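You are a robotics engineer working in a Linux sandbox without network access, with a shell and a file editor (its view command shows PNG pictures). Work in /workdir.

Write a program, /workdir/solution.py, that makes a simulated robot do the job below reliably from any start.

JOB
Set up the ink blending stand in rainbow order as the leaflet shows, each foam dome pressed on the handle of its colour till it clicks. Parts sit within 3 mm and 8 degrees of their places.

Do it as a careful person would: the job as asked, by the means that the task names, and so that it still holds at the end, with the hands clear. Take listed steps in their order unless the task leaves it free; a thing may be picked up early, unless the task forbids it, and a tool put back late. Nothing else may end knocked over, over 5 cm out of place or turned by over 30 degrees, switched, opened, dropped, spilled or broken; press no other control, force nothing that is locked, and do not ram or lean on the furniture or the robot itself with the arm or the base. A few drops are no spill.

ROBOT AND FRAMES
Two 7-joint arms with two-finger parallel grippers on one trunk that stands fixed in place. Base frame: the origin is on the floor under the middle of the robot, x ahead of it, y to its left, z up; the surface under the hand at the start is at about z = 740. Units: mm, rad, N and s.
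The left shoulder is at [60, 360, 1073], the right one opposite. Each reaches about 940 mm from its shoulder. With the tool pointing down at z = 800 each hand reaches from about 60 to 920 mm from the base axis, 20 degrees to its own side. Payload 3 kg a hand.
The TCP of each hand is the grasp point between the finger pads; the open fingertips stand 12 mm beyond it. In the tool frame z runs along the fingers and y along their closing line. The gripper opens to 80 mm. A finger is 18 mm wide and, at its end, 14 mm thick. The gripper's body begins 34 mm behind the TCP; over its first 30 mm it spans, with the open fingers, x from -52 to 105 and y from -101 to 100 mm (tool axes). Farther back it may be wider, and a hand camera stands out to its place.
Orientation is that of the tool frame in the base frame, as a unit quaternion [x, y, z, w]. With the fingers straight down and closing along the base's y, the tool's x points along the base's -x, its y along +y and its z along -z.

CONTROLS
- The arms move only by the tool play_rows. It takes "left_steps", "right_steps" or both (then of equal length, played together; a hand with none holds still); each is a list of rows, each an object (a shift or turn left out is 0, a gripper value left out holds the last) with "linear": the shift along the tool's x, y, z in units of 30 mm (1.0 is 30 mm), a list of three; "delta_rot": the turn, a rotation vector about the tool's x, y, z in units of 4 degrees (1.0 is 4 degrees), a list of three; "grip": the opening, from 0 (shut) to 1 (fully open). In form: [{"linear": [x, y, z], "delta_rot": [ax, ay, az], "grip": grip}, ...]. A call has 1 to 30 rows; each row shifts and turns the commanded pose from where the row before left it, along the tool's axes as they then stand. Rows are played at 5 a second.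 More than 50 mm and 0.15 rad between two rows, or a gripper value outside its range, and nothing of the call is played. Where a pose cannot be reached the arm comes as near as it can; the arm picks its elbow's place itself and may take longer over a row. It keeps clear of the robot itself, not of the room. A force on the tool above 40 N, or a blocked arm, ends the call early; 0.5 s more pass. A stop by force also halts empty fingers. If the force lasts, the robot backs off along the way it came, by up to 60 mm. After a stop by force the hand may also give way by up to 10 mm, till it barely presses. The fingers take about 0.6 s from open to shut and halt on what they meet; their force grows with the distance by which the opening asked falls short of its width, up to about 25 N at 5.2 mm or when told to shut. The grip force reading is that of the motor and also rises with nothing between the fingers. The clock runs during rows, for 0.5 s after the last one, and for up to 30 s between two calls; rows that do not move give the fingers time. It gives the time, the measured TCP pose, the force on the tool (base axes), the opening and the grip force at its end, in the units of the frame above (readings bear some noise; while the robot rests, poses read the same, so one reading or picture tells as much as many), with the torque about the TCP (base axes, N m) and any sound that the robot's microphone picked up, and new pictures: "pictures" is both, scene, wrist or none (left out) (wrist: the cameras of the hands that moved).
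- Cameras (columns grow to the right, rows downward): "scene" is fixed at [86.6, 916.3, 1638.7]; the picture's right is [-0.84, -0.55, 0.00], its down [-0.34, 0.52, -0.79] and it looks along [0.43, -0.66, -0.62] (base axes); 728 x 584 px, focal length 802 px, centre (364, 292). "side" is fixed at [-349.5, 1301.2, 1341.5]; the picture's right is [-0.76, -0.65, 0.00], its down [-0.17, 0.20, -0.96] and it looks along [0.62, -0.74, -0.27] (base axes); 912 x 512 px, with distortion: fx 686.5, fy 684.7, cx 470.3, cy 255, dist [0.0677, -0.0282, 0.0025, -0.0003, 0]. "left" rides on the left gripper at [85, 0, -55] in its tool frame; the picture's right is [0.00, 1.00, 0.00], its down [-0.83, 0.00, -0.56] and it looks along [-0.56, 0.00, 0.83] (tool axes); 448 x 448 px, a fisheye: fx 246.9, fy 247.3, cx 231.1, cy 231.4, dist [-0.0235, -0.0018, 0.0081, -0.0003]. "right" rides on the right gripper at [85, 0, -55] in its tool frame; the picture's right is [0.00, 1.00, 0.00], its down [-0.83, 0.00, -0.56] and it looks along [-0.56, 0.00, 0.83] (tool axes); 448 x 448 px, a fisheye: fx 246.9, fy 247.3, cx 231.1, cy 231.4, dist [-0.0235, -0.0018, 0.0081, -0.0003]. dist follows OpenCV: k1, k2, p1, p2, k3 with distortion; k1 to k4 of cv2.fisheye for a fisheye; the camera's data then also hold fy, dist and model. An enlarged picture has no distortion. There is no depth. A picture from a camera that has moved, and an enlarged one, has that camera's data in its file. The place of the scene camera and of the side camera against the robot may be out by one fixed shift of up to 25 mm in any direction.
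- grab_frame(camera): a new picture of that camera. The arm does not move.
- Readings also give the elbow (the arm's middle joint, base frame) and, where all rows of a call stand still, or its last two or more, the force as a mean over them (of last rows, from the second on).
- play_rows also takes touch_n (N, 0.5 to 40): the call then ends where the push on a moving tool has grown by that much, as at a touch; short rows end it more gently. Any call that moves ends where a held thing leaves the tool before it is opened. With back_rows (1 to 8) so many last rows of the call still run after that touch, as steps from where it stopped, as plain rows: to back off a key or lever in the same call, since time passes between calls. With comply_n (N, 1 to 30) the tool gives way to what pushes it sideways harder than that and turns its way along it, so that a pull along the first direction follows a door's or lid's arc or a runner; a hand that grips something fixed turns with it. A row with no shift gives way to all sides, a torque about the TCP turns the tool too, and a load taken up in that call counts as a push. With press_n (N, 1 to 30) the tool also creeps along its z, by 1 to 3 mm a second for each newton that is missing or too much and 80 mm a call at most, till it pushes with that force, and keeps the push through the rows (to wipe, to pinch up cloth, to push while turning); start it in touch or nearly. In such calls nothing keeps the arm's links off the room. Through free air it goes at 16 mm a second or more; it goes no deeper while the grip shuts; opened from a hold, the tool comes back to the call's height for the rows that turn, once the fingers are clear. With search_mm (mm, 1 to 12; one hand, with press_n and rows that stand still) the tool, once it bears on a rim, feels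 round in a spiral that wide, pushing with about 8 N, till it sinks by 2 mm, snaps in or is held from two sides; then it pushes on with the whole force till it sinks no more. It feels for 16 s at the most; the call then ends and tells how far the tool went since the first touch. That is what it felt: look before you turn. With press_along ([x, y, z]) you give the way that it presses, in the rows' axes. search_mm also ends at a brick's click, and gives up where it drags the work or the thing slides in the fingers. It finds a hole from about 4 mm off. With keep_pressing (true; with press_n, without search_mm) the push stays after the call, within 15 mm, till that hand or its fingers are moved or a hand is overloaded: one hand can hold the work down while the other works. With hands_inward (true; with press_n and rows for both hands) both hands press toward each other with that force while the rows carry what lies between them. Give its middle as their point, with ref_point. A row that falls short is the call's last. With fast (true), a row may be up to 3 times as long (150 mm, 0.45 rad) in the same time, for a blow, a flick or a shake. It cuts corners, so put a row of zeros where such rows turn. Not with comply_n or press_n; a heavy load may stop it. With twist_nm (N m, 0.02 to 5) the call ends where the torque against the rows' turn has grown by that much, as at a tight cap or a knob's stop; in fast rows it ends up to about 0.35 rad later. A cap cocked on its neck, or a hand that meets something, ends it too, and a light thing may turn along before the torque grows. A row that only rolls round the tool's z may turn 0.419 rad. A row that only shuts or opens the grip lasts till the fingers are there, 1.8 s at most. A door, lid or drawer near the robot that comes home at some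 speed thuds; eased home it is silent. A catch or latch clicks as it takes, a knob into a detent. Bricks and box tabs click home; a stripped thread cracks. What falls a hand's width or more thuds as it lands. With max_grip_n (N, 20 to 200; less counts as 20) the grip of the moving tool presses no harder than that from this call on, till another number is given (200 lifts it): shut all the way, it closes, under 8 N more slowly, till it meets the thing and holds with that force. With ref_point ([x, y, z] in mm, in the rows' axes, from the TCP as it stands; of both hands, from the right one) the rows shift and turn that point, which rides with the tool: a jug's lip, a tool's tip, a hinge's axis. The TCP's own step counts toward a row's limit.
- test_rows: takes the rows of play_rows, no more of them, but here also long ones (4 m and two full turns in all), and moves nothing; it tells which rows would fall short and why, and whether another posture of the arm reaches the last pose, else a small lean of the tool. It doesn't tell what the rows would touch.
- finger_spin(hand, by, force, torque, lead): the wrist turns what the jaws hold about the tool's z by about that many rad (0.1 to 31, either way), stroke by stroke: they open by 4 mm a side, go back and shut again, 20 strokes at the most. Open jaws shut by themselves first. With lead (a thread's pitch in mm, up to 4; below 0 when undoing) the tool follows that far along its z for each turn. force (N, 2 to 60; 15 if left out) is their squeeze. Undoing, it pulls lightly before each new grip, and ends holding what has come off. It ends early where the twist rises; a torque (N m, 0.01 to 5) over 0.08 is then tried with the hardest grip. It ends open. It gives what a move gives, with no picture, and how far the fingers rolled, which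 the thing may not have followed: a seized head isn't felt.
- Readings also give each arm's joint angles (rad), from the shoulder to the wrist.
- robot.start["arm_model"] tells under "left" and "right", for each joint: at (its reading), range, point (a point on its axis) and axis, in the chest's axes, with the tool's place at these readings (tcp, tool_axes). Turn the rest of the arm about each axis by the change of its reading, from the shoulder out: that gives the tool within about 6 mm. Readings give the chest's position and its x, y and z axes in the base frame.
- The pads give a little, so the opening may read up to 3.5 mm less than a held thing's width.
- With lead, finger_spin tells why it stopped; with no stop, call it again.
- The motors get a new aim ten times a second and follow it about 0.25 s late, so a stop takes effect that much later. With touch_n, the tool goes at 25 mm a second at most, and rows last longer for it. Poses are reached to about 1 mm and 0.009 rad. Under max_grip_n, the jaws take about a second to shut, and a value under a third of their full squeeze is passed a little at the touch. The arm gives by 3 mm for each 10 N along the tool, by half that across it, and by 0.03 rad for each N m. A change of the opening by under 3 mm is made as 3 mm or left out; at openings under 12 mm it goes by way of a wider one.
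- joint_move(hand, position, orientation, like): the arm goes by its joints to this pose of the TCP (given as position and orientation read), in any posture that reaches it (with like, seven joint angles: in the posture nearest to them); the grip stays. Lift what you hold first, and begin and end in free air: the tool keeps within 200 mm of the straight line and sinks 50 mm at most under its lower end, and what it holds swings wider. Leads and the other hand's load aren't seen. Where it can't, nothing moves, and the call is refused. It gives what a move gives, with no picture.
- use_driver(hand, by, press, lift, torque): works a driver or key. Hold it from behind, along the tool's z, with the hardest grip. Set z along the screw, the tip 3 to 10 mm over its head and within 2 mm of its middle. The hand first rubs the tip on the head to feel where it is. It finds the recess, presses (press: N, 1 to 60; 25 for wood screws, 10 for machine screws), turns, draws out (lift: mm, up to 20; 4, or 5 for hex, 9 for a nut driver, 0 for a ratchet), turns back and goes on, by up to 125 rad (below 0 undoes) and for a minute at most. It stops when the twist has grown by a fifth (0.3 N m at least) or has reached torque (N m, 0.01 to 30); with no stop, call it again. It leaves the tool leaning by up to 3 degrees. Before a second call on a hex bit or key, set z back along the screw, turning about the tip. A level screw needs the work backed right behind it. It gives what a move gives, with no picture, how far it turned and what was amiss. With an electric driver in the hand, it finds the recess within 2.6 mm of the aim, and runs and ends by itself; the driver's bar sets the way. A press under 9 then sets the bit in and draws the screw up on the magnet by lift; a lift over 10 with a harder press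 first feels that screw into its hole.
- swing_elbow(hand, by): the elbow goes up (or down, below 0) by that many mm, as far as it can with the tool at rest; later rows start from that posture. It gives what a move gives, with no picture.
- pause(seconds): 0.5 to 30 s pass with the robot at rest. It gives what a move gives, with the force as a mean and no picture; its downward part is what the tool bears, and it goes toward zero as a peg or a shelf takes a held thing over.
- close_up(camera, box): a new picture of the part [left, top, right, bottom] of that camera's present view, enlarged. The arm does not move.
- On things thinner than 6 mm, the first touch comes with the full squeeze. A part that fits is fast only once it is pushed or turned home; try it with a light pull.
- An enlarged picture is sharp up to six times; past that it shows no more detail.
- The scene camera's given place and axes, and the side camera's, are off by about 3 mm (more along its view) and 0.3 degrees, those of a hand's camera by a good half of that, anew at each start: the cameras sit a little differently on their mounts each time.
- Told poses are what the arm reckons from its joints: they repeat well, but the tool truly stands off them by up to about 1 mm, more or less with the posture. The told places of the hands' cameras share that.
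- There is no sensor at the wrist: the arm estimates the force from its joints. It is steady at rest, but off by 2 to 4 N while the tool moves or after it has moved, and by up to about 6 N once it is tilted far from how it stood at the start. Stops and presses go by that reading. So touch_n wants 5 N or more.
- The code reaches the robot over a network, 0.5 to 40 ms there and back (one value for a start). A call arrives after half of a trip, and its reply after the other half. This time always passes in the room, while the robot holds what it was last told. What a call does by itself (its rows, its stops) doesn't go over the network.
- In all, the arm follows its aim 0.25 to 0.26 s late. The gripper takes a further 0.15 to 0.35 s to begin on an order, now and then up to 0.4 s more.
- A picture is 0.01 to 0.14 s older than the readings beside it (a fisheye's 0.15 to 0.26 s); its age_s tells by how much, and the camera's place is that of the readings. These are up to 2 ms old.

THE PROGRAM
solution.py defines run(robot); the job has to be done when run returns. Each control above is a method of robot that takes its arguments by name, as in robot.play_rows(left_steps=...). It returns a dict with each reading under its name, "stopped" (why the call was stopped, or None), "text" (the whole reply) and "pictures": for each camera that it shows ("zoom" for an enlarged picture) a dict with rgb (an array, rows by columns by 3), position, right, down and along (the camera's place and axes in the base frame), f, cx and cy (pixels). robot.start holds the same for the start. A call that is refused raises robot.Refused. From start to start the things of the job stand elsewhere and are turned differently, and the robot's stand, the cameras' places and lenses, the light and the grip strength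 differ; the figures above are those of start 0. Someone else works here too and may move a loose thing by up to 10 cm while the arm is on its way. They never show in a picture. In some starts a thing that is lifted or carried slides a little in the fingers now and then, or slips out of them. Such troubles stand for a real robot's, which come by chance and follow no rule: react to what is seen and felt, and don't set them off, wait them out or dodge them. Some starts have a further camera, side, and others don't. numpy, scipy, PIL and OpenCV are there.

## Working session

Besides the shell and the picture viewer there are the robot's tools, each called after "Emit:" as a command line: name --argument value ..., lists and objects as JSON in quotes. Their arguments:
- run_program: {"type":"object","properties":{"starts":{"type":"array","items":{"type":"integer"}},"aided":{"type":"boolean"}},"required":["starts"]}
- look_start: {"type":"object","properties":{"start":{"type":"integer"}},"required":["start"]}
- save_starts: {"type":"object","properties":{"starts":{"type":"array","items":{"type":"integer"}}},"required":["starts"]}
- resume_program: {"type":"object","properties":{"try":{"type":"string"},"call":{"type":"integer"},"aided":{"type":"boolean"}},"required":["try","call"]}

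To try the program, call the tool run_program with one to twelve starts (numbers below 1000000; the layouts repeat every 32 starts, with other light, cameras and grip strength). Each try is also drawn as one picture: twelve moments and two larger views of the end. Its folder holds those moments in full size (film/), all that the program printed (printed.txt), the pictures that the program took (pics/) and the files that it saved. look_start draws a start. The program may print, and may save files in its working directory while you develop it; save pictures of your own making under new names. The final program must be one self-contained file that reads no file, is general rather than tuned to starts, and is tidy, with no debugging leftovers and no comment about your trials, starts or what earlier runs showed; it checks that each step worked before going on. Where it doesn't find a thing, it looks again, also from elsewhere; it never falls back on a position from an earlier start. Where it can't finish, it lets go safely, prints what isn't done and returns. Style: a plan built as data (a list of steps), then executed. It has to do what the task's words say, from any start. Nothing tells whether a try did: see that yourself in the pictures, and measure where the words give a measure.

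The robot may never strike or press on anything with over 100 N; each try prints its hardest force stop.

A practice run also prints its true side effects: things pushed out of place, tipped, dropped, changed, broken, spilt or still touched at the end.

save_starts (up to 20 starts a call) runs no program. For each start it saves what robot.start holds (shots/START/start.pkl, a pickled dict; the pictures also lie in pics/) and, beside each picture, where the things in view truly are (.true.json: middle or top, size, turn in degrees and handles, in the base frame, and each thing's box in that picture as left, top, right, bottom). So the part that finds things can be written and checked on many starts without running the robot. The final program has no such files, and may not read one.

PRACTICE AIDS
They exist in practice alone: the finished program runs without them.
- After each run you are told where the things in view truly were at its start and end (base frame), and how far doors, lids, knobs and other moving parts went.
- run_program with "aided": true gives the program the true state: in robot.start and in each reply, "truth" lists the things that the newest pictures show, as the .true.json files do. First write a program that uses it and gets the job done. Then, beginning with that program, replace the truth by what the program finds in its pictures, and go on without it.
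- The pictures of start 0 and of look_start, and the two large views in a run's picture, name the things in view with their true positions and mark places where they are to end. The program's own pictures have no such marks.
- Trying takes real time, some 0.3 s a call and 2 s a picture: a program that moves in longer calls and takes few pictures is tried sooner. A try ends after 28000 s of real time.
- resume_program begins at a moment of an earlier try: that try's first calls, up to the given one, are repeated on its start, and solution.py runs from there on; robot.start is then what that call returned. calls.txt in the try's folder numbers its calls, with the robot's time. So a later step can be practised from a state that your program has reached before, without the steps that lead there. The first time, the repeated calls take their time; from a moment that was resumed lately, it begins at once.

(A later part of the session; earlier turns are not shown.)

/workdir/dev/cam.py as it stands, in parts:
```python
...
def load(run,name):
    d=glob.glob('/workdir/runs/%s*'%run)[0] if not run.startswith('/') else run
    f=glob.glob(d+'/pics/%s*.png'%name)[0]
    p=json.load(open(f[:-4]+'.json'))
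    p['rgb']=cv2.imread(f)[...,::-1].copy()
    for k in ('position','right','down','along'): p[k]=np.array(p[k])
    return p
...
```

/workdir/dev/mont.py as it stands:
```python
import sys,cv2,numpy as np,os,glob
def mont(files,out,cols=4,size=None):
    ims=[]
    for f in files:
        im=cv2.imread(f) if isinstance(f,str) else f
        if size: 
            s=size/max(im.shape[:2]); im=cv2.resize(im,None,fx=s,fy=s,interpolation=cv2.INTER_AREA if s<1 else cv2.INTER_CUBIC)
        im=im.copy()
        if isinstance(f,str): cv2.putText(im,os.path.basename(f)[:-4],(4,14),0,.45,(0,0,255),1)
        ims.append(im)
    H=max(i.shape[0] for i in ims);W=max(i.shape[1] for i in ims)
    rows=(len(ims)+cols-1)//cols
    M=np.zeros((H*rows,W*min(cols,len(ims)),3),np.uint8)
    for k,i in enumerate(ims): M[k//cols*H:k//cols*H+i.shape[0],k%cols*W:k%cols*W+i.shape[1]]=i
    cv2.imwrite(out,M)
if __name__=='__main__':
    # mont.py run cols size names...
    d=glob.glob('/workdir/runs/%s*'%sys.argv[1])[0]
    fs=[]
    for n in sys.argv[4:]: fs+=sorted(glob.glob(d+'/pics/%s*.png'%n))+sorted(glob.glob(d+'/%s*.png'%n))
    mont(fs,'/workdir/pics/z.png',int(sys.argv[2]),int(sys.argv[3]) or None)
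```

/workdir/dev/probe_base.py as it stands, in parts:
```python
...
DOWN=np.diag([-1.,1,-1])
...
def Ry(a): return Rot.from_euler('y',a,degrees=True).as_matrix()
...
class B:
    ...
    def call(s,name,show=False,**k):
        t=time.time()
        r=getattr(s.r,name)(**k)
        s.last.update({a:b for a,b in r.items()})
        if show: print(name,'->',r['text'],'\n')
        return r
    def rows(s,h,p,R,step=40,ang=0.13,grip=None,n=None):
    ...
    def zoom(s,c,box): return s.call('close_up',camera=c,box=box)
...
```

```bash
cd /workdir; ls shots/0/pics; cat shots/0/pics/000_scene.true.json | head -c 5000; echo; python3 -c "
import pickle
s=pickle.load(open('shots/0/start.pkl','rb'))
print(s.keys())
import json
print(json.dumps(s['arm_model'])[:3500])
"
```

```text
000_left.json
000_left.png
000_left.true.json
000_right.json
000_right.png
000_right.true.json
000_scene.json
000_scene.png
000_scene.true.json
000_side.json
000_side.png
000_side.true.json
{"time_s": 0.0, "things": [{"name": "blending stand", "centre": [571.0, -97.0, 754.0], "size": [330.0, 130.0, 28.0], "yaw": 179.0, "tilt": 0, "foot_top_z": [740.0, 768.0], "box": [358, 241, 559, 356]}, {"name": "blending ink", "centre": [870.0, -477.0, 752.0], "size": [36.0, 36.0, 24.0], "yaw": -58.0, "tilt": 0, "foot_top_z": [740.0, 764.0], "box": [409, 152, 426, 168]}, {"name": "blending handle", "centre": [625.0, 225.0, 783.0], "size": [32.0, 32.0, 68.0], "yaw": -137.0, "tilt": 0, "foot_top_z": [749.0, 817.0], "box": [314, 359, 335, 400]}, {"name": "blending ink", "centre": [615.0, -428.0, 761.0], "size": [36.0, 36.0, 24.0], "yaw": -30.0, "tilt": 0, "foot_top_z": [749.0, 773.0], "box": [507, 189, 526, 211]}, {"name": "blending handle", "centre": [777.0, 415.0, 774.0], "size": [32.0, 32.0, 68.0], "yaw": 91.0, "tilt":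 0, "foot_top_z": [740.0, 809.0], "box": [148, 400, 173, 442]}, {"name": "blending ink", "centre": [536.0, -543.0, 752.0], "size": [36.0, 36.0, 24.0], "yaw": -32.0, "tilt": 0, "foot_top_z": [740.0, 764.0], "box": [558, 179, 583, 200]}, {"name": "blending handle", "centre": [677.0, 288.0, 783.0], "size": [32.0, 32.0, 68.0], "yaw": -90.0, "tilt": 0, "foot_top_z": [749.0, 817.0], "box": [259, 371, 282, 406]}, {"name": "blending ink", "centre": [696.0, -473.0, 761.0], "size": [36.0, 36.0, 24.0], "yaw": 165.0, "tilt": 0, "foot_top_z": [749.0, 773.0], "box": [475, 172, 480, 185]}, {"name": "blending handle", "centre": [669.0, 54.0, 774.0], "size": [32.0, 32.0, 68.0], "yaw": -89.0, "tilt": 0, "foot_top_z": [740.0, 809.0], "box": [353, 294, 372, 331]}, {"name": "blending ink", "centre": [541.0, -213.0, 752.0], "size": [36.0, 36.0, 24.0], "yaw": -135.0, "tilt": 0, "foot_top_z": [740.0, 764.0], "box": [487, 256, 513, 279]}, {"name": "blending handle", "centre": [677.0, 220.0, 783.0], "size": [32.0, 32.0, 68.0], "yaw": -90.0, "tilt": 0, "foot_top_z": [749.0, 817.0], "box": [288, 344, 309, 379]}, {"name": "blending ink", "centre": [714.0, -342.0, 761.0], "size": [36.0, 36.0, 24.0], "yaw": 18.0, "tilt": 0, "foot_top_z": [749.0, 773.0], "box": [440, 194, 461, 215]}, {"name": "blending handle", "centre": [664.0, 360.0, 774.0], "size": [32.0, 32.0, 68.0], "yaw": -112.0, "tilt": 0, "foot_top_z": [740.0, 809.0], "box": [235, 408, 258, 450]}, {"name": "foam dome", "centre": [525.0, -364.0, 751.0], "size": [32.0, 32.0, 23.0], "yaw": 83.0, "tilt": 0, "foot_top_z": [740.0, 763.0], "box": [532, 225, 549, 241]}, {"name": "foam dome", "centre": [863.0, 249.0, 751.0], "size": [32.0, 32.0, 23.0], "yaw": 28.0, "tilt": 0, "foot_top_z": [740.0, 763.0], "box": [188, 337, 209, 358]}, {"name": "foam dome",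 "centre": [600.0, -332.0, 760.0], "size": [32.0, 32.0, 23.0], "yaw": -90.0, "tilt": 0, "foot_top_z": [749.0, 772.0], "box": [491, 217, 508, 233]}]}
dict_keys(['stopped', 'text', 'time', 'left_position', 'left_orientation', 'left_wrist_force', 'left_torque', 'left_width', 'left_grasp_force', 'left_joint angles', 'left_elbow', 'right_position', 'right_orientation', 'right_wrist_force', 'right_torque', 'right_width', 'right_grasp_force', 'right_joint angles', 'right_elbow', 'chest position', 'chest axes', 'pictures', 'arm_model'])
{"left": {"at": [0.09617, 0.00803, -0.00541, 2.11237, 0.0, 1.02084, 0.0918], "range": [[-2.86234, 2.86234], [-1.72788, 1.72788], [-2.86234, 2.86234], [0.10472, 3.03687], [-2.86234, 2.86234], [-0.57596, 3.12414], [-3.64774, 2.07694]], "point": [[60.0, 360.0, 0.0], [60.0, 360.0, 0.0], [62.5, 359.8, 316.0], [144.7, 352.3, 315.3], [513.7, 318.7, 185.1], [513.7, 318.7, 185.1], [601.4, 310.7, 78.1]], "axis": [[0.0, 0.0, -1.0], [0.0961, 0.9954, 0.0], [-0.008, 0.0008, -1.0], [0.0907, 0.9959, 0.0], [-0.8492, 0.0773, 0.5224], [0.0907, 0.9959, 0.0], [-0.0004, 0.0, 1.0]], "slides": [false, false, false, false, false, false, false], "tcp": [601.4, 310.7, -21.9], "tool_axes": [[-1.0, -0.0009, -0.0004], [-0.0009, 1.0, 0.0], [0.0004, 0.0, -1.0]]}, "right": {"at": [0.52011, -0.05149, 0.0761, 2.28813, 0.00489, 0.90583, 0.59271], "range": [[-2.86234, 2.86234], [-1.72788, 1.72788], [-2.86234, 2.86234], [0.10472, 3.03687], [-2.86234, 2.86234], [-0.57596, 3.12414], [-3.64774, 2.07694]], "point": [[60.0, -360.0, 0.0], [60.0, -360.0, 0.0], [45.9, -368.1, 315.6], [114.1, -321.8, 319.8], [406.5, -124.2, 147.4], [406.5, -124.2, 147.4], [479.4, -75.1, 40.3]], "axis": [[0.0, 0.0, 1.0], [-0.497, 0.8678, 0.0], [-0.0446, -0.0256, 0.9987], [-0.5614, 0.8275, -0.0039], [0.652, 0.4395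, -0.6178], [-0.5589, 0.8292, -0.0001], [-0.0008, -0.0006, -1.0]], "slides": [false, false, false, false, false, false, false], "tcp": [479.3, -75.2, -59.7], "tool_axes": [[-1.0, -0.0003, 0.0008], [-0.0003, 1.0, -0.0006], [-0.0008, -0.0006, -1.0]]}}
```

```bash
cd /workdir; python3 - <<'E'
import sys; sys.path.insert(0,'dev')
from mont import mont
mont(['shots/%d/pics/000_scene.png'%i for i in (0,1,3,6)],'pics/z.png',2,None)
E
python3 dev/mont.py 006 3 448 018 019 020 021 022; cp pics/z.png pics/z2.png; python3 - <<'E'
import sys; sys.path.insert(0,'/workdir/dev')
from mont import mont
mont(['/workdir/shots/%d/pics/000_scene.png'%i for i in (0,1,3,6)],'/workdir/pics/z.png',2,None)
E
```

```text
(no output)
```

View /workdir/pics/z.png

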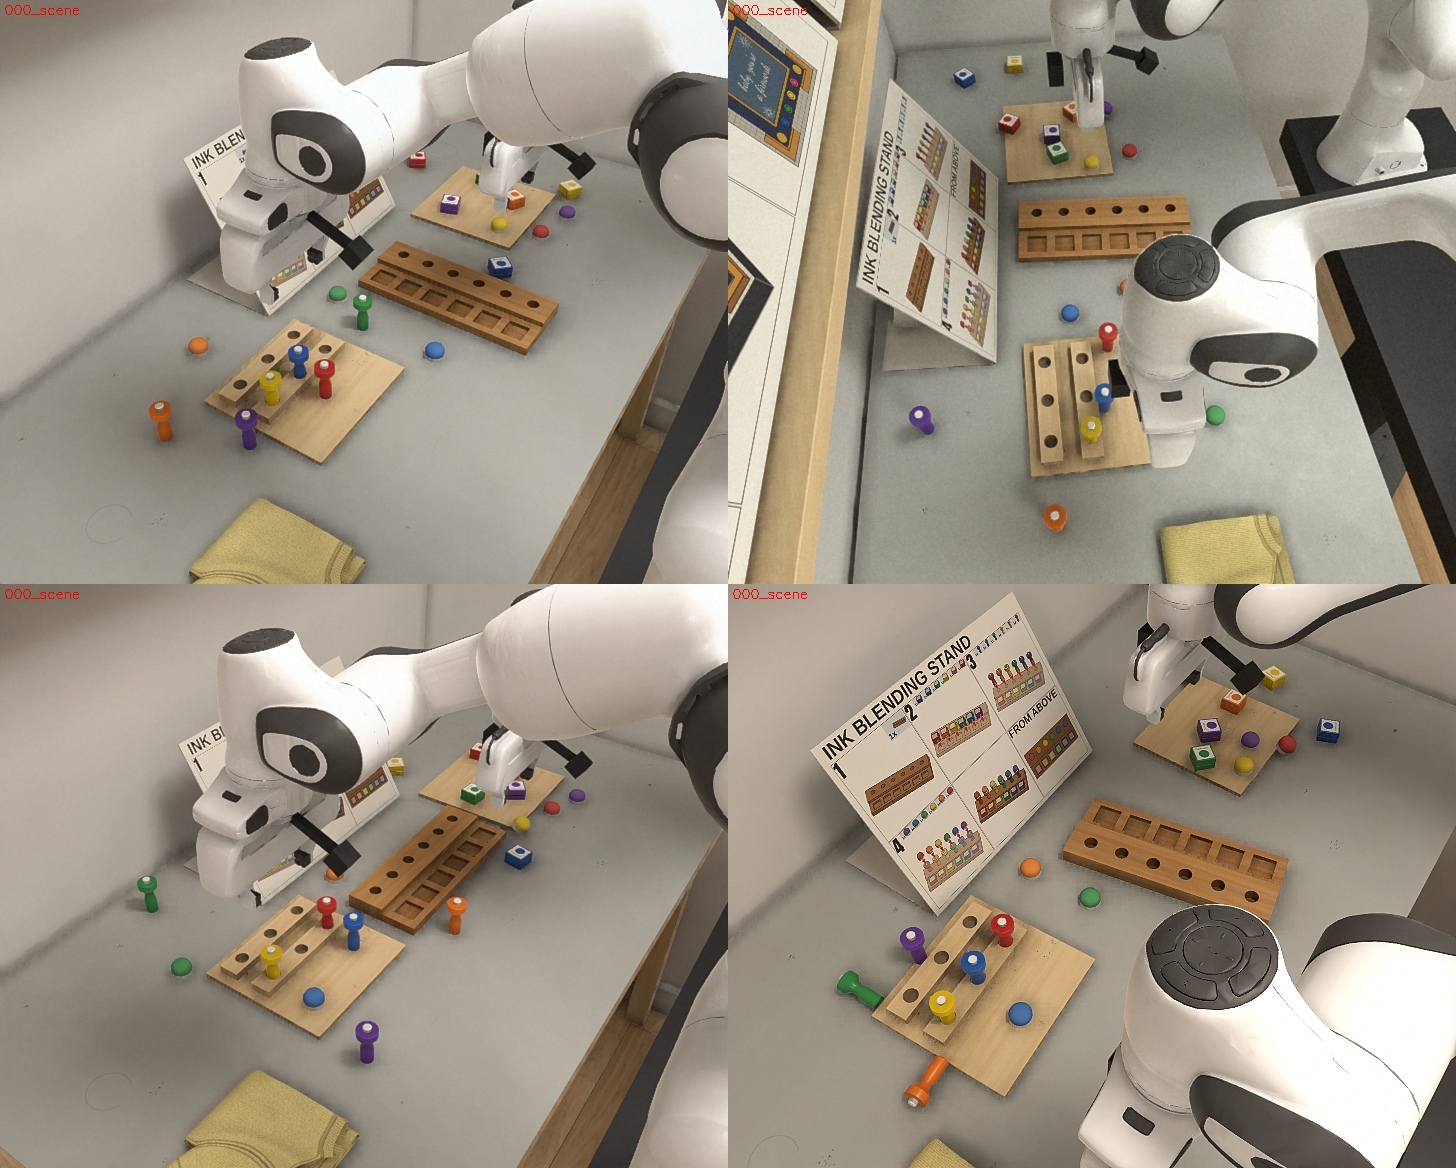

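View /workdir/pics/z2.png

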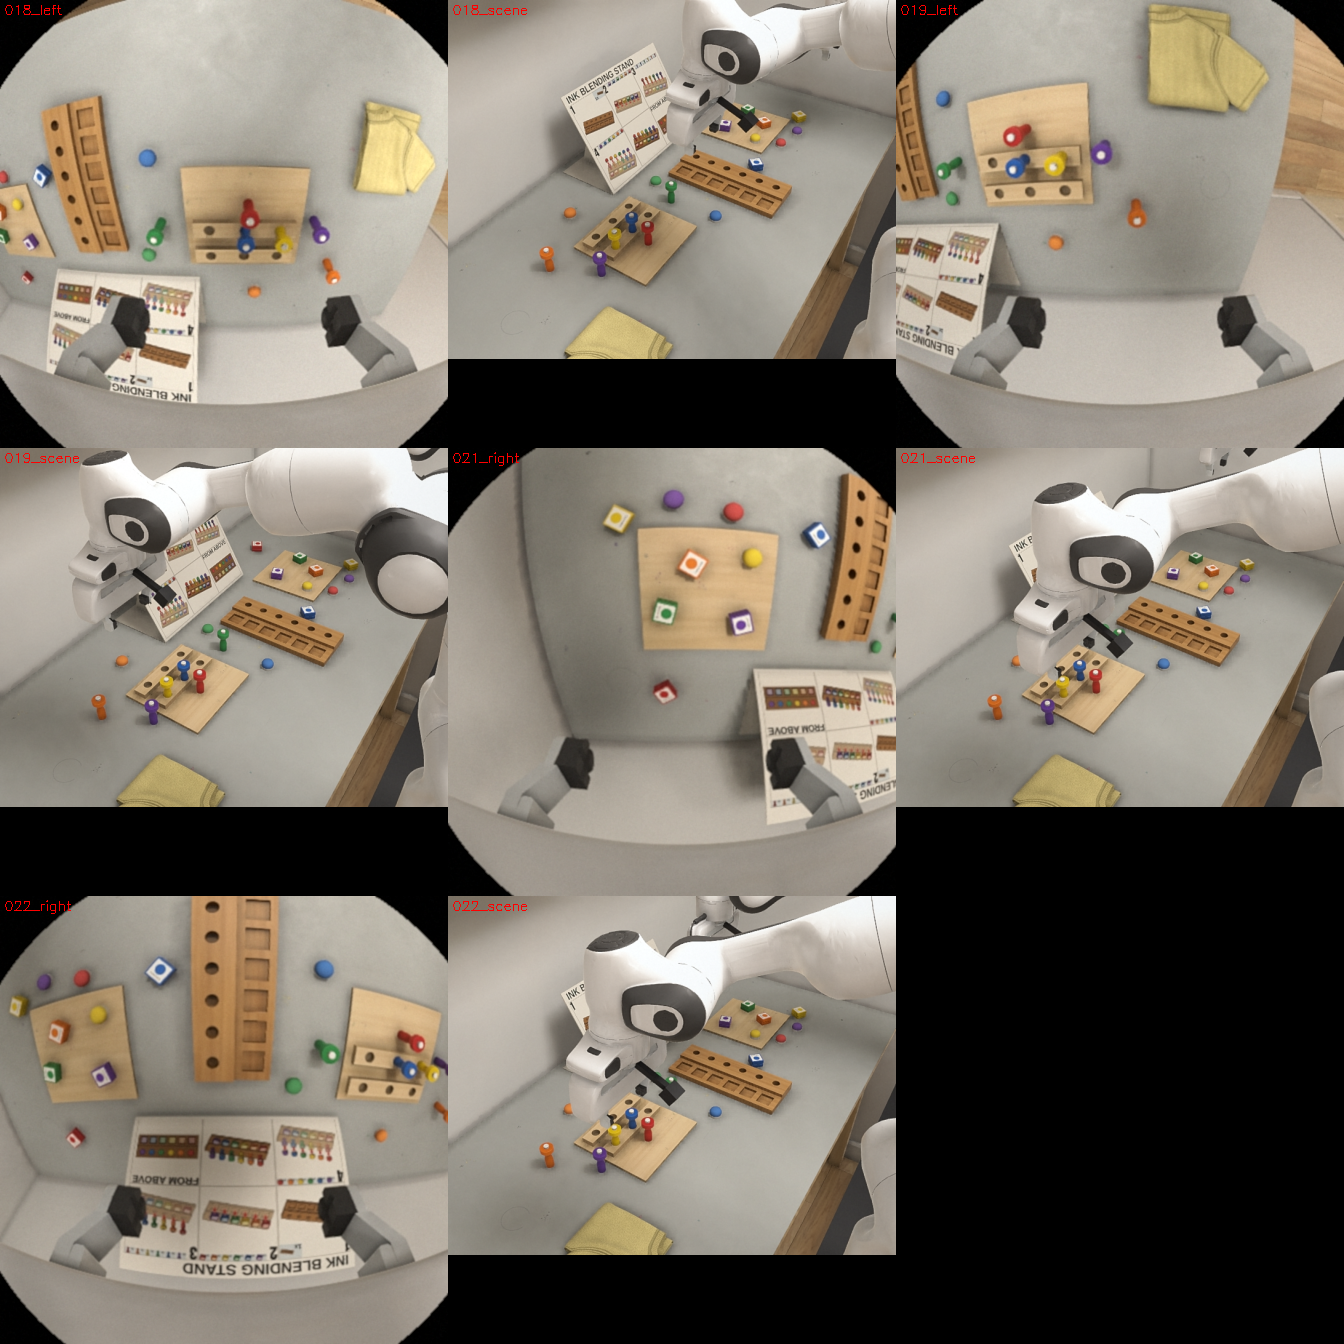

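```bash
cd /workdir; cat dev/probe_base.py > solution.py; cat >> solution.py <<'E'
def run(robot):
    b=B(robot)
    t0=time.time()
    st=[((470,350,1030,0),(470,-250,1030,0)),((600,350,1030,0),(600,-250,1030,0)),((720,350,1000,18),(720,-250,1000,18)),
        ((720,50,1000,18),(720,-540,1000,18)),((600,50,1030,0),(600,-540,1030,0)),((470,50,1030,0),(470,-540,1030,0))]
    for k,(l,r) in enumerate(st):
        tg={h:(p[:3],Ry(-p[3])@DOWN) for h,p in (('left',l),('right',r))}
        n=max(len(b.rows(h,*tg[h],step=45)) for h in tg)
        kw={h+'_steps':b.rows(h,*tg[h],n=n)+[{'grip':1.0}]*2 for h in tg}
        rr=b.call('play_rows',pictures='wrist',**kw)
        if rr['stopped']: print(k,rr['stopped'])
        if k==0:
            for h in tg: b.zoom(h,[70,160,390,448])
    print('real',round(time.time()-t0,1),rr['time'])
E
```

```text
(no output)
```

Emit:
run_program --starts '[0,1,2,3,4,5,6,7,8,9,10,11]'

```text
start 0: the program ran to its end; ended at 10 s after 8 calls; force stops 0; side effects: none; picture: runs/009_start0/film.png
truly, at the start (base frame, mm): blending stand middle [571.0, -97.0, 754.0], turned 179.0 degrees; blending ink middle [870.0, -477.0, 752.0], turned -58.0 degrees; blending handle middle [625.0, 225.0, 783.0], turned -137.0 degrees; blending ink middle [615.0, -428.0, 761.0], turned -30.0 degrees; blending handle middle [777.0, 415.0, 774.0], turned 91.0 degrees; blending ink middle [536.0, -543.0, 752.0], turned -32.0 degrees; blending handle middle [677.0, 288.0, 783.0], turned -90.0 degrees; blending ink middle [696.0, -473.0, 761.0], turned 165.0 degrees; blending handle middle [669.0, 54.0, 774.0], turned -89.0 degrees; blending ink middle [541.0, -213.0, 752.0], turned -135.0 degrees; blending handle middle [677.0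, 220.0, 783.0], turned -90.0 degrees; blending ink middle [714.0, -342.0, 761.0], turned 18.0 degrees; blending handle middle [664.0, 360.0, 774.0], turned -112.0 degrees; foam dome middle [525.0, -364.0, 751.0], turned 83.0 degrees; foam dome middle [863.0, 249.0, 751.0], turned 28.0 degrees; foam dome middle [600.0, -332.0, 760.0], turned -90.0 degrees
truly, at the end (base frame, mm): blending stand middle [571.0, -97.0, 754.0], turned 179.0 degrees; blending ink middle [870.0, -477.0, 752.0], turned -58.0 degrees; blending handle middle [625.0, 225.0, 783.0], turned -137.0 degrees; blending ink middle [615.0, -428.0, 761.0], turned -30.0 degrees; blending handle middle [777.0, 415.0, 774.0], turned 91.0 degrees; blending ink middle [536.0, -543.0, 752.0], turned -32.0 degrees; blending handle middle [677.0, 288.0, 783.0], turned -90.0 degrees; blending ink middle [696.0, -473.0, 761.0], turned 165.0 degrees; blending handle middle [669.0, 54.0, 774.0], turned -89.0 degrees; blending ink middle [541.0, -213.0, 752.0], turned -135.0 degrees; blending handle middle [677.0, 220.0, 783.0], turned -90.0 degrees; blending ink middle [714.0, -342.0, 761.0], turned 18.0 degrees; blending handle middle [664.0, 360.0, 774.0], turned -112.0 degrees; foam dome middle [525.0, -364.0, 751.0], turned 83.0 degrees; foam dome middle [863.0, 249.0, 751.0], turned 28.0 degrees; foam dome middle [600.0, -332.0, 760.0], turned -90.0 degrees
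real 21.1 10.2

start 1: the program ran to its end; ended at 10 s after 8 calls; force stops 0; side effects: none; picture: runs/009_start1/film.png
truly, at the start (base frame, mm): blending stand middle [604.0, -223.0, 754.0], turned 176.0 degrees; blending ink middle [775.0, -527.0, 761.0], turned 58.0 degrees; blending handle middle [631.0, 30.0, 783.0], turned 102.0 degrees; blending ink middle [633.0, -550.0, 761.0], turned 36.0 degrees; blending handle middle [741.0, 308.0, 774.0], turned 173.0 degrees; blending ink middle [754.0, -736.0, 752.0], turned 178.0 degrees; blending handle middle [677.0, 188.0, 783.0], turned -90.0 degrees; blending ink middle [679.0, -427.0, 761.0], turned 20.0 degrees; blending handle middle [515.0, -73.0, 774.0], turned -76.0 degrees; blending ink middle [873.0, -700.0, 752.0], turned 129.0 degrees; blending handle middle [650.0, 137.0, 783.0], turned 35.0 degrees; blending ink middle [686.0, -484.0, 761.0], turned -92.0 degrees; blending handle middle [935.0, 139.0, 774.0], turned 156.0 degrees; foam dome middle [526.0, -427.0, 751.0], turned -51.0 degrees; foam dome middle [578.0, -87.0, 751.0], turned -109.0 degrees; foam dome middle [611.0, -394.0, 760.0], turned -27.0 degrees
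truly, at the end (base frame, mm): blending stand middle [604.0, -223.0, 754.0], turned 176.0 degrees; blending ink middle [775.0, -527.0, 761.0], turned 58.0 degrees; blending handle middle [631.0, 30.0, 783.0], turned 102.0 degrees; blending ink middle [633.0, -550.0, 761.0], turned 36.0 degrees; blending handle middle [741.0, 308.0, 774.0], turned 173.0 degrees; blending ink middle [754.0, -736.0, 752.0], turned 178.0 degrees; blending handle middle [677.0, 188.0, 783.0], turned -90.0 degrees; blending ink middle [679.0, -427.0, 761.0], turned 20.0 degrees; blending handle middle [515.0, -73.0, 774.0], turned -76.0 degrees; blending ink middle [873.0, -700.0, 752.0], turned 129.0 degrees; blending handle middle [650.0, 137.0, 783.0], turned 35.0 degrees; blending ink middle [686.0, -484.0, 761.0], turned -92.0 degrees; blending handle middle [935.0, 139.0, 774.0], turned 156.0 degrees; foam dome middle [526.0, -427.0, 751.0], turned -51.0 degrees; foam dome middle [578.0, -87.0, 751.0], turned -109.0 degrees; foam dome middle [611.0, -394.0, 760.0], turned -27.0 degrees
real 21.9 10.4

start 2: the program ran to its end; ended at 11 s after 8 calls; force stops 0; side effects: none; picture: runs/009_start2/film.png
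truly, at the start (base frame, mm): blending stand middle [573.0, -84.0, 754.0], turned -10.0 degrees; blending ink middle [702.0, -255.0, 752.0], turned -128.0 degrees; blending handle middle [605.0, 109.0, 783.0], turned 110.0 degrees; blending ink middle [673.0, -522.0, 761.0], turned -90.0 degrees; blending handle middle [793.0, 302.0, 774.0], turned 151.0 degrees; blending ink middle [559.0, -559.0, 761.0], turned -136.0 degrees; blending handle middle [677.0, 238.0, 783.0], turned -90.0 degrees; blending ink middle [688.0, -380.0, 761.0], turned -91.0 degrees; blending handle middle [740.0, 21.0, 754.0], turned -168.0 degrees; blending ink middle [726.0, -582.0, 757.0], turned 51.0 degrees; blending handle middle [622.0, 168.0, 783.0], turned -107.0 degrees; blending ink middle [673.0, -450.0, 761.0], turned -92.0 degrees; blending handle middle [907.0, 166.0, 774.0], turned -89.0 degrees; foam dome middle [599.0, -456.0, 760.0], turned -8.0 degrees; foam dome middle [653.0, 295.0, 757.0], turned 71.0 degrees; foam dome middle [520.0, -465.0, 751.0], turned -123.0 degrees
truly, at the end (base frame, mm): blending stand middle [573.0, -84.0, 754.0], turned -10.0 degrees; blending ink middle [702.0, -255.0, 752.0], turned -128.0 degrees; blending handle middle [605.0, 109.0, 783.0], turned 110.0 degrees; blending ink middle [673.0, -522.0, 761.0], turned -90.0 degrees; blending handle middle [793.0, 302.0, 774.0], turned 151.0 degrees; blending ink middle [559.0, -559.0, 761.0], turned -136.0 degrees; blending handle middle [677.0, 238.0, 783.0], turned -90.0 degrees; blending ink middle [688.0, -380.0, 761.0], turned -91.0 degrees; blending handle middle [740.0, 21.0, 754.0], turned -168.0 degrees; blending ink middle [726.0, -582.0, 757.0], turned 51.0 degrees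; blending handle middle [622.0, 168.0, 783.0], turned -107.0 degrees; blending ink middle [673.0, -450.0, 761.0], turned -92.0 degrees; blending handle middle [907.0, 166.0, 774.0], turned -89.0 degrees; foam dome middle [599.0, -456.0, 760.0], turned -8.0 degrees; foam dome middle [653.0, 295.0, 757.0], turned 71.0 degrees; foam dome middle [520.0, -465.0, 751.0], turned -123.0 degrees
real 21.2 10.7

start 3: the program ran to its end; ended at 11 s after 8 calls; force stops 0; side effects: none; picture: runs/009_start3/film.png
truly, at the start (base frame, mm): blending stand middle [625.0, -90.0, 754.0], turned -90.0 degrees; blending ink middle [740.0, -483.0, 761.0], turned -83.0 degrees; blending handle middle [677.0, 152.0, 783.0], turned -90.0 degrees; blending ink middle [650.0, -458.0, 761.0], turned 101.0 degrees; blending handle middle [511.0, 26.0, 774.0], turned 18.0 degrees; blending ink middle [867.0, -338.0, 752.0], turned 40.0 degrees; blending handle middle [677.0, 288.0, 783.0], turned -90.0 degrees; blending ink middle [673.0, -328.0, 761.0], turned -97.0 degrees; blending handle middle [959.0, 272.0, 774.0], turned 139.0 degrees; blending ink middle [509.0, -202.0, 752.0], turned -11.0 degrees; blending handle middle [620.0, 159.0, 783.0], turned -62.0 degrees; blending ink middle [609.0, -388.0, 761.0], turned 35.0 degrees; blending handle middle [481.0, 322.0, 774.0], turned 49.0 degrees; foam dome middle [526.0, -384.0, 751.0], turned 150.0 degrees; foam dome middle [756.0, 26.0, 751.0], turned 16.0 degrees; foam dome middle [548.0, -294.0, 758.0], turned 131.0 degrees
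truly, at the end (base frame, mm): blending stand middle [625.0, -90.0, 754.0], turned -90.0 degrees; blending ink middle [740.0, -483.0, 761.0], turned -83.0 degrees; blending handle middle [677.0, 152.0, 783.0], turned -90.0 degrees; blending ink middle [650.0, -458.0, 761.0], turned 101.0 degrees; blending handle middle [511.0, 26.0, 774.0], turned 18.0 degrees; blending ink middle [867.0, -338.0, 752.0], turned 40.0 degrees; blending handle middle [677.0, 288.0, 783.0], turned -90.0 degrees; blending ink middle [673.0, -328.0, 761.0], turned -97.0 degrees; blending handle middle [959.0, 272.0, 774.0], turned 139.0 degrees; blending ink middle [509.0, -202.0, 752.0], turned -11.0 degrees; blending handle middle [620.0, 159.0, 783.0], turned -62.0 degrees; blending ink middle [609.0, -388.0, 761.0], turned 35.0 degrees; blending handle middle [481.0, 322.0, 774.0], turned 49.0 degrees; foam dome middle [526.0, -384.0, 751.0], turned 150.0 degrees; foam dome middle [756.0, 26.0, 751.0], turned 16.0 degrees; foam dome middle [548.0, -294.0, 758.0], turned 131.0 degrees
real 22.3 10.7

start 4: the program ran to its end; ended at 11 s after 8 calls; force stops 0; side effects: none; picture: runs/009_start4/film.png
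truly, at the start (base frame, mm): blending stand middle [595.0, -233.0, 754.0], turned -25.0 degrees; blending ink middle [761.0, -485.0, 761.0], turned 134.0 degrees; blending handle middle [664.0, 5.0, 783.0], turned -93.0 degrees; blending ink middle [712.0, -614.0, 761.0], turned -153.0 degrees; blending handle middle [855.0, 14.0, 774.0], turned 90.0 degrees; blending ink middle [723.0, -723.0, 752.0], turned 69.0 degrees; blending handle middle [671.0, 140.0, 783.0], turned -93.0 degrees; blending ink middle [643.0, -456.0, 761.0], turned 149.0 degrees; blending handle middle [706.0, 239.0, 774.0], turned -54.0 degrees; blending ink middle [785.0, -404.0, 752.0], turned 17.0 degrees; blending handle middle [624.0, 147.0, 783.0], turned 88.0 degrees; blending ink middle [619.0, -553.0, 761.0], turned -70.0 degrees; blending handle middle [763.0, 166.0, 783.0], turned 30.0 degrees; foam dome middle [544.0, -448.0, 757.0], turned -75.0 degrees; foam dome middle [540.0, 176.0, 757.0], turned -9.0 degrees; foam dome middle [548.0, -537.0, 758.0], turned -12.0 degrees
truly, at the end (base frame, mm): blending stand middle [595.0, -233.0, 754.0], turned -25.0 degrees; blending ink middle [761.0, -485.0, 761.0], turned 134.0 degrees; blending handle middle [664.0, 5.0, 783.0], turned -93.0 degrees; blending ink middle [712.0, -614.0, 761.0], turned -153.0 degrees; blending handle middle [855.0, 14.0, 774.0], turned 90.0 degrees; blending ink middle [723.0, -723.0, 752.0], turned 69.0 degrees; blending handle middle [671.0, 140.0, 783.0], turned -93.0 degrees; blending ink middle [643.0, -456.0, 761.0], turned 149.0 degrees; blending handle middle [706.0, 239.0, 774.0], turned -54.0 degrees; blending ink middle [785.0, -404.0, 752.0], turned 17.0 degrees; blending handle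 middle [624.0, 147.0, 783.0], turned 88.0 degrees; blending ink middle [619.0, -553.0, 761.0], turned -70.0 degrees; blending handle middle [763.0, 166.0, 783.0], turned 30.0 degrees; foam dome middle [544.0, -448.0, 757.0], turned -75.0 degrees; foam dome middle [540.0, 176.0, 757.0], turned -9.0 degrees; foam dome middle [548.0, -537.0, 758.0], turned -12.0 degrees
real 23.4 10.6

start 5: the program ran to its end; ended at 10 s after 8 calls; force stops 0; side effects: none; picture: runs/009_start5/film.png
truly, at the start (base frame, mm): blending stand middle [585.0, -117.0, 754.0], turned -27.0 degrees; blending ink middle [654.0, -565.0, 752.0], turned 17.0 degrees; blending handle middle [704.0, 147.0, 783.0], turned 135.0 degrees; blending ink middle [673.0, -472.0, 761.0], turned -90.0 degrees; blending handle middle [597.0, 161.0, 783.0], turned -37.0 degrees; blending ink middle [767.0, -473.0, 761.0], turned -149.0 degrees; blending handle middle [677.0, 288.0, 783.0], turned -90.0 degrees; blending ink middle [673.0, -328.0, 761.0], turned -97.0 degrees; blending handle middle [844.0, 174.0, 774.0], turned 120.0 degrees; blending ink middle [734.0, -388.0, 761.0], turned -106.0 degrees; blending handle middle [677.0, 220.0, 783.0], turned -90.0 degrees; blending ink middle [673.0, -400.0, 761.0], turned -92.0 degrees; blending handle middle [932.0, 171.0, 774.0], turned -56.0 degrees; foam dome middle [575.0, -454.0, 760.0], turned -117.0 degrees; foam dome middle [609.0, 71.0, 751.0], turned 98.0 degrees; foam dome middle [590.0, -295.0, 760.0], turned 10.0 degrees
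truly, at the end (base frame, mm): blending stand middle [585.0, -117.0, 754.0], turned -27.0 degrees; blending ink middle [654.0, -565.0, 752.0], turned 17.0 degrees; blending handle middle [704.0, 147.0, 783.0], turned 135.0 degrees; blending ink middle [673.0, -472.0, 761.0], turned -90.0 degrees; blending handle middle [597.0, 161.0, 783.0], turned -37.0 degrees; blending ink middle [767.0, -473.0, 761.0], turned -149.0 degrees; blending handle middle [677.0, 288.0, 783.0], turned -90.0 degrees; blending ink middle [673.0, -328.0, 761.0], turned -97.0 degrees; blending handle middle [844.0, 174.0, 774.0], turned 120.0 degrees; blending ink middle [734.0, -388.0, 761.0], turned -106.0 degrees; blending handle middle [677.0, 220.0, 783.0], turned -90.0 degrees; blending ink middle [673.0, -400.0, 761.0], turned -92.0 degrees; blending handle middle [932.0, 171.0, 774.0], turned -56.0 degrees; foam dome middle [575.0, -454.0, 760.0], turned -117.0 degrees; foam dome middle [609.0, 71.0, 751.0], turned 98.0 degrees; foam dome middle [590.0, -295.0, 760.0], turned 10.0 degrees
real 21.4 10.4

start 6: the program ran to its end; ended at 11 s after 8 calls; force stops 0; side effects: none; picture: runs/009_start6/film.png
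truly, at the start (base frame, mm): blending stand middle [623.0, -102.0, 754.0], turned 12.0 degrees; blending ink middle [839.0, -500.0, 757.0], turned 85.0 degrees; blending handle middle [741.0, 173.0, 783.0], turned -85.0 degrees; blending ink middle [723.0, -472.0, 761.0], turned -90.0 degrees; blending handle middle [694.0, 387.0, 754.0], turned -28.0 degrees; blending ink middle [699.0, -586.0, 752.0], turned -18.0 degrees; blending handle middle [729.0, 308.0, 783.0], turned -85.0 degrees; blending ink middle [697.0, -312.0, 761.0], turned -132.0 degrees; blending handle middle [858.0, 346.0, 754.0], turned 131.0 degrees; blending ink middle [549.0, -511.0, 752.0], turned 113.0 degrees; blending handle middle [735.0, 240.0, 783.0], turned -85.0 degrees; blending ink middle [722.0, -378.0, 761.0], turned -47.0 degrees; blending handle middle [827.0, 261.0, 783.0], turned -148.0 degrees; foam dome middle [592.0, -432.0, 756.0], turned -97.0 degrees; foam dome middle [798.0, 44.0, 751.0], turned -139.0 degrees; foam dome middle [630.0, -338.0, 760.0], turned 58.0 degrees
truly, at the end (base frame, mm): blending stand middle [623.0, -102.0, 754.0], turned 12.0 degrees; blending ink middle [839.0, -500.0, 757.0], turned 85.0 degrees; blending handle middle [741.0, 173.0, 783.0], turned -85.0 degrees; blending ink middle [723.0, -472.0, 761.0], turned -90.0 degrees; blending handle middle [694.0, 387.0, 754.0], turned -28.0 degrees; blending ink middle [699.0, -586.0, 752.0], turned -18.0 degrees; blending handle middle [729.0, 308.0, 783.0], turned -85.0 degrees; blending ink middle [697.0, -312.0, 761.0], turned -132.0 degrees; blending handle middle [858.0, 346.0, 754.0], turned 131.0 degrees; blending ink middle [549.0, -511.0, 752.0], turned 113.0 degrees;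 blending handle middle [735.0, 240.0, 783.0], turned -85.0 degrees; blending ink middle [722.0, -378.0, 761.0], turned -47.0 degrees; blending handle middle [827.0, 261.0, 783.0], turned -148.0 degrees; foam dome middle [592.0, -432.0, 756.0], turned -97.0 degrees; foam dome middle [798.0, 44.0, 751.0], turned -139.0 degrees; foam dome middle [630.0, -338.0, 760.0], turned 58.0 degrees
real 21.1 10.6

start 7: the program ran to its end; ended at 11 s after 8 calls; force stops 0; side effects: none; picture: runs/009_start7/film.png
truly, at the start (base frame, mm): blending stand middle [618.0, -365.0, 754.0], turned 5.0 degrees; blending ink middle [672.0, -840.0, 752.0], turned 92.0 degrees; blending handle middle [712.0, -52.0, 783.0], turned -163.0 degrees; blending ink middle [673.0, -672.0, 761.0], turned -90.0 degrees; blending handle middle [668.0, -158.0, 774.0], turned 41.0 degrees; blending ink middle [843.0, -780.0, 752.0], turned 70.0 degrees; blending handle middle [712.0, 87.0, 783.0], turned 94.0 degrees; blending ink middle [670.0, -513.0, 761.0], turned -98.0 degrees; blending handle middle [810.0, 69.0, 754.0], turned -134.0 degrees; blending ink middle [786.0, -540.0, 758.0], turned 122.0 degrees; blending handle middle [614.0, 97.0, 783.0], turned -74.0 degrees; blending ink middle [678.0, -614.0, 761.0], turned 52.0 degrees; blending handle middle [831.0, 192.0, 774.0], turned 103.0 degrees; foam dome middle [600.0, -668.0, 760.0], turned -90.0 degrees; foam dome middle [472.0, -186.0, 751.0], turned -82.0 degrees; foam dome middle [544.0, -574.0, 757.0], turned -65.0 degrees
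truly, at the end (base frame, mm): blending stand middle [618.0, -365.0, 754.0], turned 5.0 degrees; blending ink middle [672.0, -840.0, 752.0], turned 92.0 degrees; blending handle middle [712.0, -52.0, 783.0], turned -163.0 degrees; blending ink middle [673.0, -672.0, 761.0], turned -90.0 degrees; blending handle middle [668.0, -158.0, 774.0], turned 41.0 degrees; blending ink middle [843.0, -780.0, 752.0], turned 70.0 degrees; blending handle middle [712.0, 87.0, 783.0], turned 94.0 degrees; blending ink middle [670.0, -513.0, 761.0], turned -98.0 degrees; blending handle middle [810.0, 69.0, 754.0], turned -134.0 degrees; blending ink middle [786.0, -540.0, 758.0], turned 122.0 degrees; blending handle middle [614.0, 97.0, 783.0], turned -74.0 degrees; blending ink middle [678.0, -614.0, 761.0], turned 52.0 degrees; blending handle middle [831.0, 192.0, 774.0], turned 103.0 degrees; foam dome middle [600.0, -668.0, 760.0], turned -90.0 degrees; foam dome middle [472.0, -186.0, 751.0], turned -82.0 degrees; foam dome middle [544.0, -574.0, 757.0], turned -65.0 degrees
real 22.2 11.0

start 8: the program ran to its end; ended at 10 s after 8 calls; force stops 0; side effects: none; picture: runs/009_start8/film.png
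truly, at the start (base frame, mm): blending stand middle [635.0, -159.0, 754.0], turned -180.0 degrees; blending ink middle [562.0, -541.0, 752.0], turned -14.0 degrees; blending handle middle [702.0, 158.0, 783.0], turned -86.0 degrees; blending ink middle [759.0, -466.0, 761.0], turned -140.0 degrees; blending handle middle [736.0, -24.0, 774.0], turned -160.0 degrees; blending ink middle [883.0, -590.0, 752.0], turned -54.0 degrees; blending handle middle [693.0, 293.0, 783.0], turned -86.0 degrees; blending ink middle [723.0, -328.0, 761.0], turned -97.0 degrees; blending handle middle [592.0, 368.0, 754.0], turned 0.0 degrees; blending ink middle [715.0, -601.0, 752.0], turned -94.0 degrees; blending handle middle [697.0, 225.0, 783.0], turned -86.0 degrees; blending ink middle [693.0, -462.0, 761.0], turned 134.0 degrees; blending handle middle [953.0, 218.0, 774.0], turned -6.0 degrees; foam dome middle [651.0, -401.0, 760.0], turned -131.0 degrees; foam dome middle [801.0, 333.0, 757.0], turned 61.0 degrees; foam dome middle [636.0, -317.0, 760.0], turned -67.0 degrees
truly, at the end (base frame, mm): blending stand middle [635.0, -159.0, 754.0], turned -180.0 degrees; blending ink middle [562.0, -541.0, 752.0], turned -14.0 degrees; blending handle middle [702.0, 158.0, 783.0], turned -86.0 degrees; blending ink middle [759.0, -466.0, 761.0], turned -140.0 degrees; blending handle middle [736.0, -24.0, 774.0], turned -160.0 degrees; blending ink middle [883.0, -590.0, 752.0], turned -54.0 degrees; blending handle middle [693.0, 293.0, 783.0], turned -86.0 degrees; blending ink middle [723.0, -328.0, 761.0], turned -97.0 degrees; blending handle middle [592.0, 368.0, 754.0], turned 0.0 degrees; blending ink middle [715.0, -601.0, 752.0], turned -94.0 degrees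; blending handle middle [697.0, 225.0, 783.0], turned -86.0 degrees; blending ink middle [693.0, -462.0, 761.0], turned 134.0 degrees; blending handle middle [953.0, 218.0, 774.0], turned -6.0 degrees; foam dome middle [651.0, -401.0, 760.0], turned -131.0 degrees; foam dome middle [801.0, 333.0, 757.0], turned 61.0 degrees; foam dome middle [636.0, -317.0, 760.0], turned -67.0 degrees
real 21.8 10.1

start 9: the program ran to its end; ended at 10 s after 8 calls; force stops 0; side effects: none; picture: runs/009_start9/film.png
truly, at the start (base frame, mm): blending stand middle [615.0, -187.0, 754.0], turned -88.0 degrees; blending ink middle [691.0, -670.0, 752.0], turned -161.0 degrees; blending handle middle [612.0, 127.0, 783.0], turned -60.0 degrees; blending ink middle [718.0, -552.0, 761.0], turned -37.0 degrees; blending handle middle [864.0, 270.0, 774.0], turned -139.0 degrees; blending ink middle [768.0, -401.0, 761.0], turned -143.0 degrees; blending handle middle [677.0, 188.0, 783.0], turned -90.0 degrees; blending ink middle [631.0, -449.0, 761.0], turned 177.0 degrees; blending handle middle [742.0, -29.0, 754.0], turned 167.0 degrees; blending ink middle [833.0, -578.0, 752.0], turned -178.0 degrees; blending handle middle [631.0, 31.0, 783.0], turned -108.0 degrees; blending ink middle [692.0, -485.0, 761.0], turned -59.0 degrees; blending handle middle [710.0, 285.0, 774.0], turned -57.0 degrees; foam dome middle [563.0, -558.0, 760.0], turned 171.0 degrees; foam dome middle [530.0, 237.0, 751.0], turned 93.0 degrees; foam dome middle [567.0, -398.0, 760.0], turned 53.0 degrees
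truly, at the end (base frame, mm): blending stand middle [615.0, -187.0, 754.0], turned -88.0 degrees; blending ink middle [691.0, -670.0, 752.0], turned -161.0 degrees; blending handle middle [612.0, 127.0, 783.0], turned -60.0 degrees; blending ink middle [718.0, -552.0, 761.0], turned -37.0 degrees; blending handle middle [864.0, 270.0, 774.0], turned -139.0 degrees; blending ink middle [768.0, -401.0, 761.0], turned -143.0 degrees; blending handle middle [677.0, 188.0, 783.0], turned -90.0 degrees; blending ink middle [631.0, -449.0, 761.0], turned 177.0 degrees; blending handle middle [742.0, -29.0, 754.0], turned 167.0 degrees; blending ink middle [833.0, -578.0, 752.0], turned -178.0 degrees; blending handle middle [631.0, 31.0, 783.0], turned -108.0 degrees; blending ink middle [692.0, -485.0, 761.0], turned -59.0 degrees; blending handle middle [710.0, 285.0, 774.0], turned -57.0 degrees; foam dome middle [563.0, -558.0, 760.0], turned 171.0 degrees; foam dome middle [530.0, 237.0, 751.0], turned 93.0 degrees; foam dome middle [567.0, -398.0, 760.0], turned 53.0 degrees
real 22.6 10.2

start 10: the program ran to its end; ended at 11 s after 8 calls; force stops 0; side effects: none; picture: runs/009_start10/film.png
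truly, at the start (base frame, mm): blending stand middle [625.0, -190.0, 754.0], turned -90.0 degrees; blending ink middle [603.0, -632.0, 757.0], turned 78.0 degrees; blending handle middle [620.0, 112.0, 783.0], turned 158.0 degrees; blending ink middle [673.0, -572.0, 761.0], turned -90.0 degrees; blending handle middle [892.0, 100.0, 774.0], turned 88.0 degrees; blending ink middle [735.0, -317.0, 752.0], turned -88.0 degrees; blending handle middle [638.0, 198.0, 783.0], turned -4.0 degrees; blending ink middle [673.0, -428.0, 761.0], turned -97.0 degrees; blending handle middle [778.0, -62.0, 774.0], turned 49.0 degrees; blending ink middle [923.0, -479.0, 752.0], turned -125.0 degrees; blending handle middle [677.0, 120.0, 783.0], turned -90.0 degrees; blending ink middle [618.0, -521.0, 761.0], turned 25.0 degrees; blending handle middle [720.0, 9.0, 783.0], turned -77.0 degrees; foam dome middle [520.0, -388.0, 751.0], turned -48.0 degrees; foam dome middle [690.0, 275.0, 751.0], turned -153.0 degrees; foam dome middle [505.0, -565.0, 751.0], turned 47.0 degrees
truly, at the end (base frame, mm): blending stand middle [625.0, -190.0, 754.0], turned -90.0 degrees; blending ink middle [603.0, -632.0, 757.0], turned 78.0 degrees; blending handle middle [620.0, 112.0, 783.0], turned 158.0 degrees; blending ink middle [673.0, -572.0, 761.0], turned -90.0 degrees; blending handle middle [892.0, 100.0, 774.0], turned 88.0 degrees; blending ink middle [735.0, -317.0, 752.0], turned -88.0 degrees; blending handle middle [638.0, 198.0, 783.0], turned -4.0 degrees; blending ink middle [673.0, -428.0, 761.0], turned -97.0 degrees; blending handle middle [778.0, -62.0, 774.0], turned 49.0 degrees; blending ink middle [923.0, -479.0, 752.0], turned -125.0 degrees; blending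 handle middle [677.0, 120.0, 783.0], turned -90.0 degrees; blending ink middle [618.0, -521.0, 761.0], turned 25.0 degrees; blending handle middle [720.0, 9.0, 783.0], turned -77.0 degrees; foam dome middle [520.0, -388.0, 751.0], turned -48.0 degrees; foam dome middle [690.0, 275.0, 751.0], turned -153.0 degrees; foam dome middle [505.0, -565.0, 751.0], turned 47.0 degrees
real 21.8 10.8

start 11: the program ran to its end; ended at 10 s after 8 calls; force stops 0; side effects: none; picture: runs/009_start11/film.png
truly, at the start (base frame, mm): blending stand middle [625.0, -190.0, 754.0], turned -90.0 degrees; blending ink middle [908.0, -515.0, 752.0], turned -126.0 degrees; blending handle middle [628.0, 114.0, 783.0], turned 8.0 degrees; blending ink middle [673.0, -572.0, 761.0], turned -90.0 degrees; blending handle middle [740.0, 292.0, 774.0], turned 105.0 degrees; blending ink middle [714.0, -700.0, 752.0], turned -113.0 degrees; blending handle middle [704.0, 202.0, 783.0], turned 76.0 degrees; blending ink middle [673.0, -428.0, 761.0], turned -97.0 degrees; blending handle middle [767.0, 39.0, 783.0], turned 48.0 degrees; blending ink middle [731.0, -290.0, 752.0], turned 173.0 degrees; blending handle middle [623.0, 181.0, 783.0], turned -113.0 degrees; blending ink middle [704.0, -497.0, 761.0], turned -43.0 degrees; blending handle middle [915.0, 132.0, 774.0], turned -86.0 degrees; foam dome middle [600.0, -568.0, 760.0], turned -90.0 degrees; foam dome middle [739.0, -41.0, 751.0], turned -9.0 degrees; foam dome middle [569.0, -395.0, 760.0], turned 7.0 degrees
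truly, at the end (base frame, mm): blending stand middle [625.0, -190.0, 754.0], turned -90.0 degrees; blending ink middle [908.0, -515.0, 752.0], turned -126.0 degrees; blending handle middle [628.0, 114.0, 783.0], turned 8.0 degrees; blending ink middle [673.0, -572.0, 761.0], turned -90.0 degrees; blending handle middle [740.0, 292.0, 774.0], turned 105.0 degrees; blending ink middle [714.0, -700.0, 752.0], turned -113.0 degrees; blending handle middle [704.0, 202.0, 783.0], turned 76.0 degrees; blending ink middle [673.0, -428.0, 761.0], turned -97.0 degrees; blending handle middle [767.0, 39.0, 783.0], turned 48.0 degrees; blending ink middle [731.0, -290.0, 752.0], turned 173.0 degrees; blending handle middle [623.0, 181.0, 783.0], turned -113.0 degrees; blending ink middle [704.0, -497.0, 761.0], turned -43.0 degrees; blending handle middle [915.0, 132.0, 774.0], turned -86.0 degrees; foam dome middle [600.0, -568.0, 760.0], turned -90.0 degrees; foam dome middle [739.0, -41.0, 751.0], turned -9.0 degrees; foam dome middle [569.0, -395.0, 760.0], turned 7.0 degrees
real 21.4 10.5
```

```bash
ls /workdir/runs
```

```text
002_start1
003_start1
004_start6
005_start0
006_start0
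007_start0
008_start0
008_start3
009_start0
009_start1
009_start10
009_start11
009_start2
009_start3
009_start4
009_start5
009_start6
009_start7
009_start8
009_start9
```

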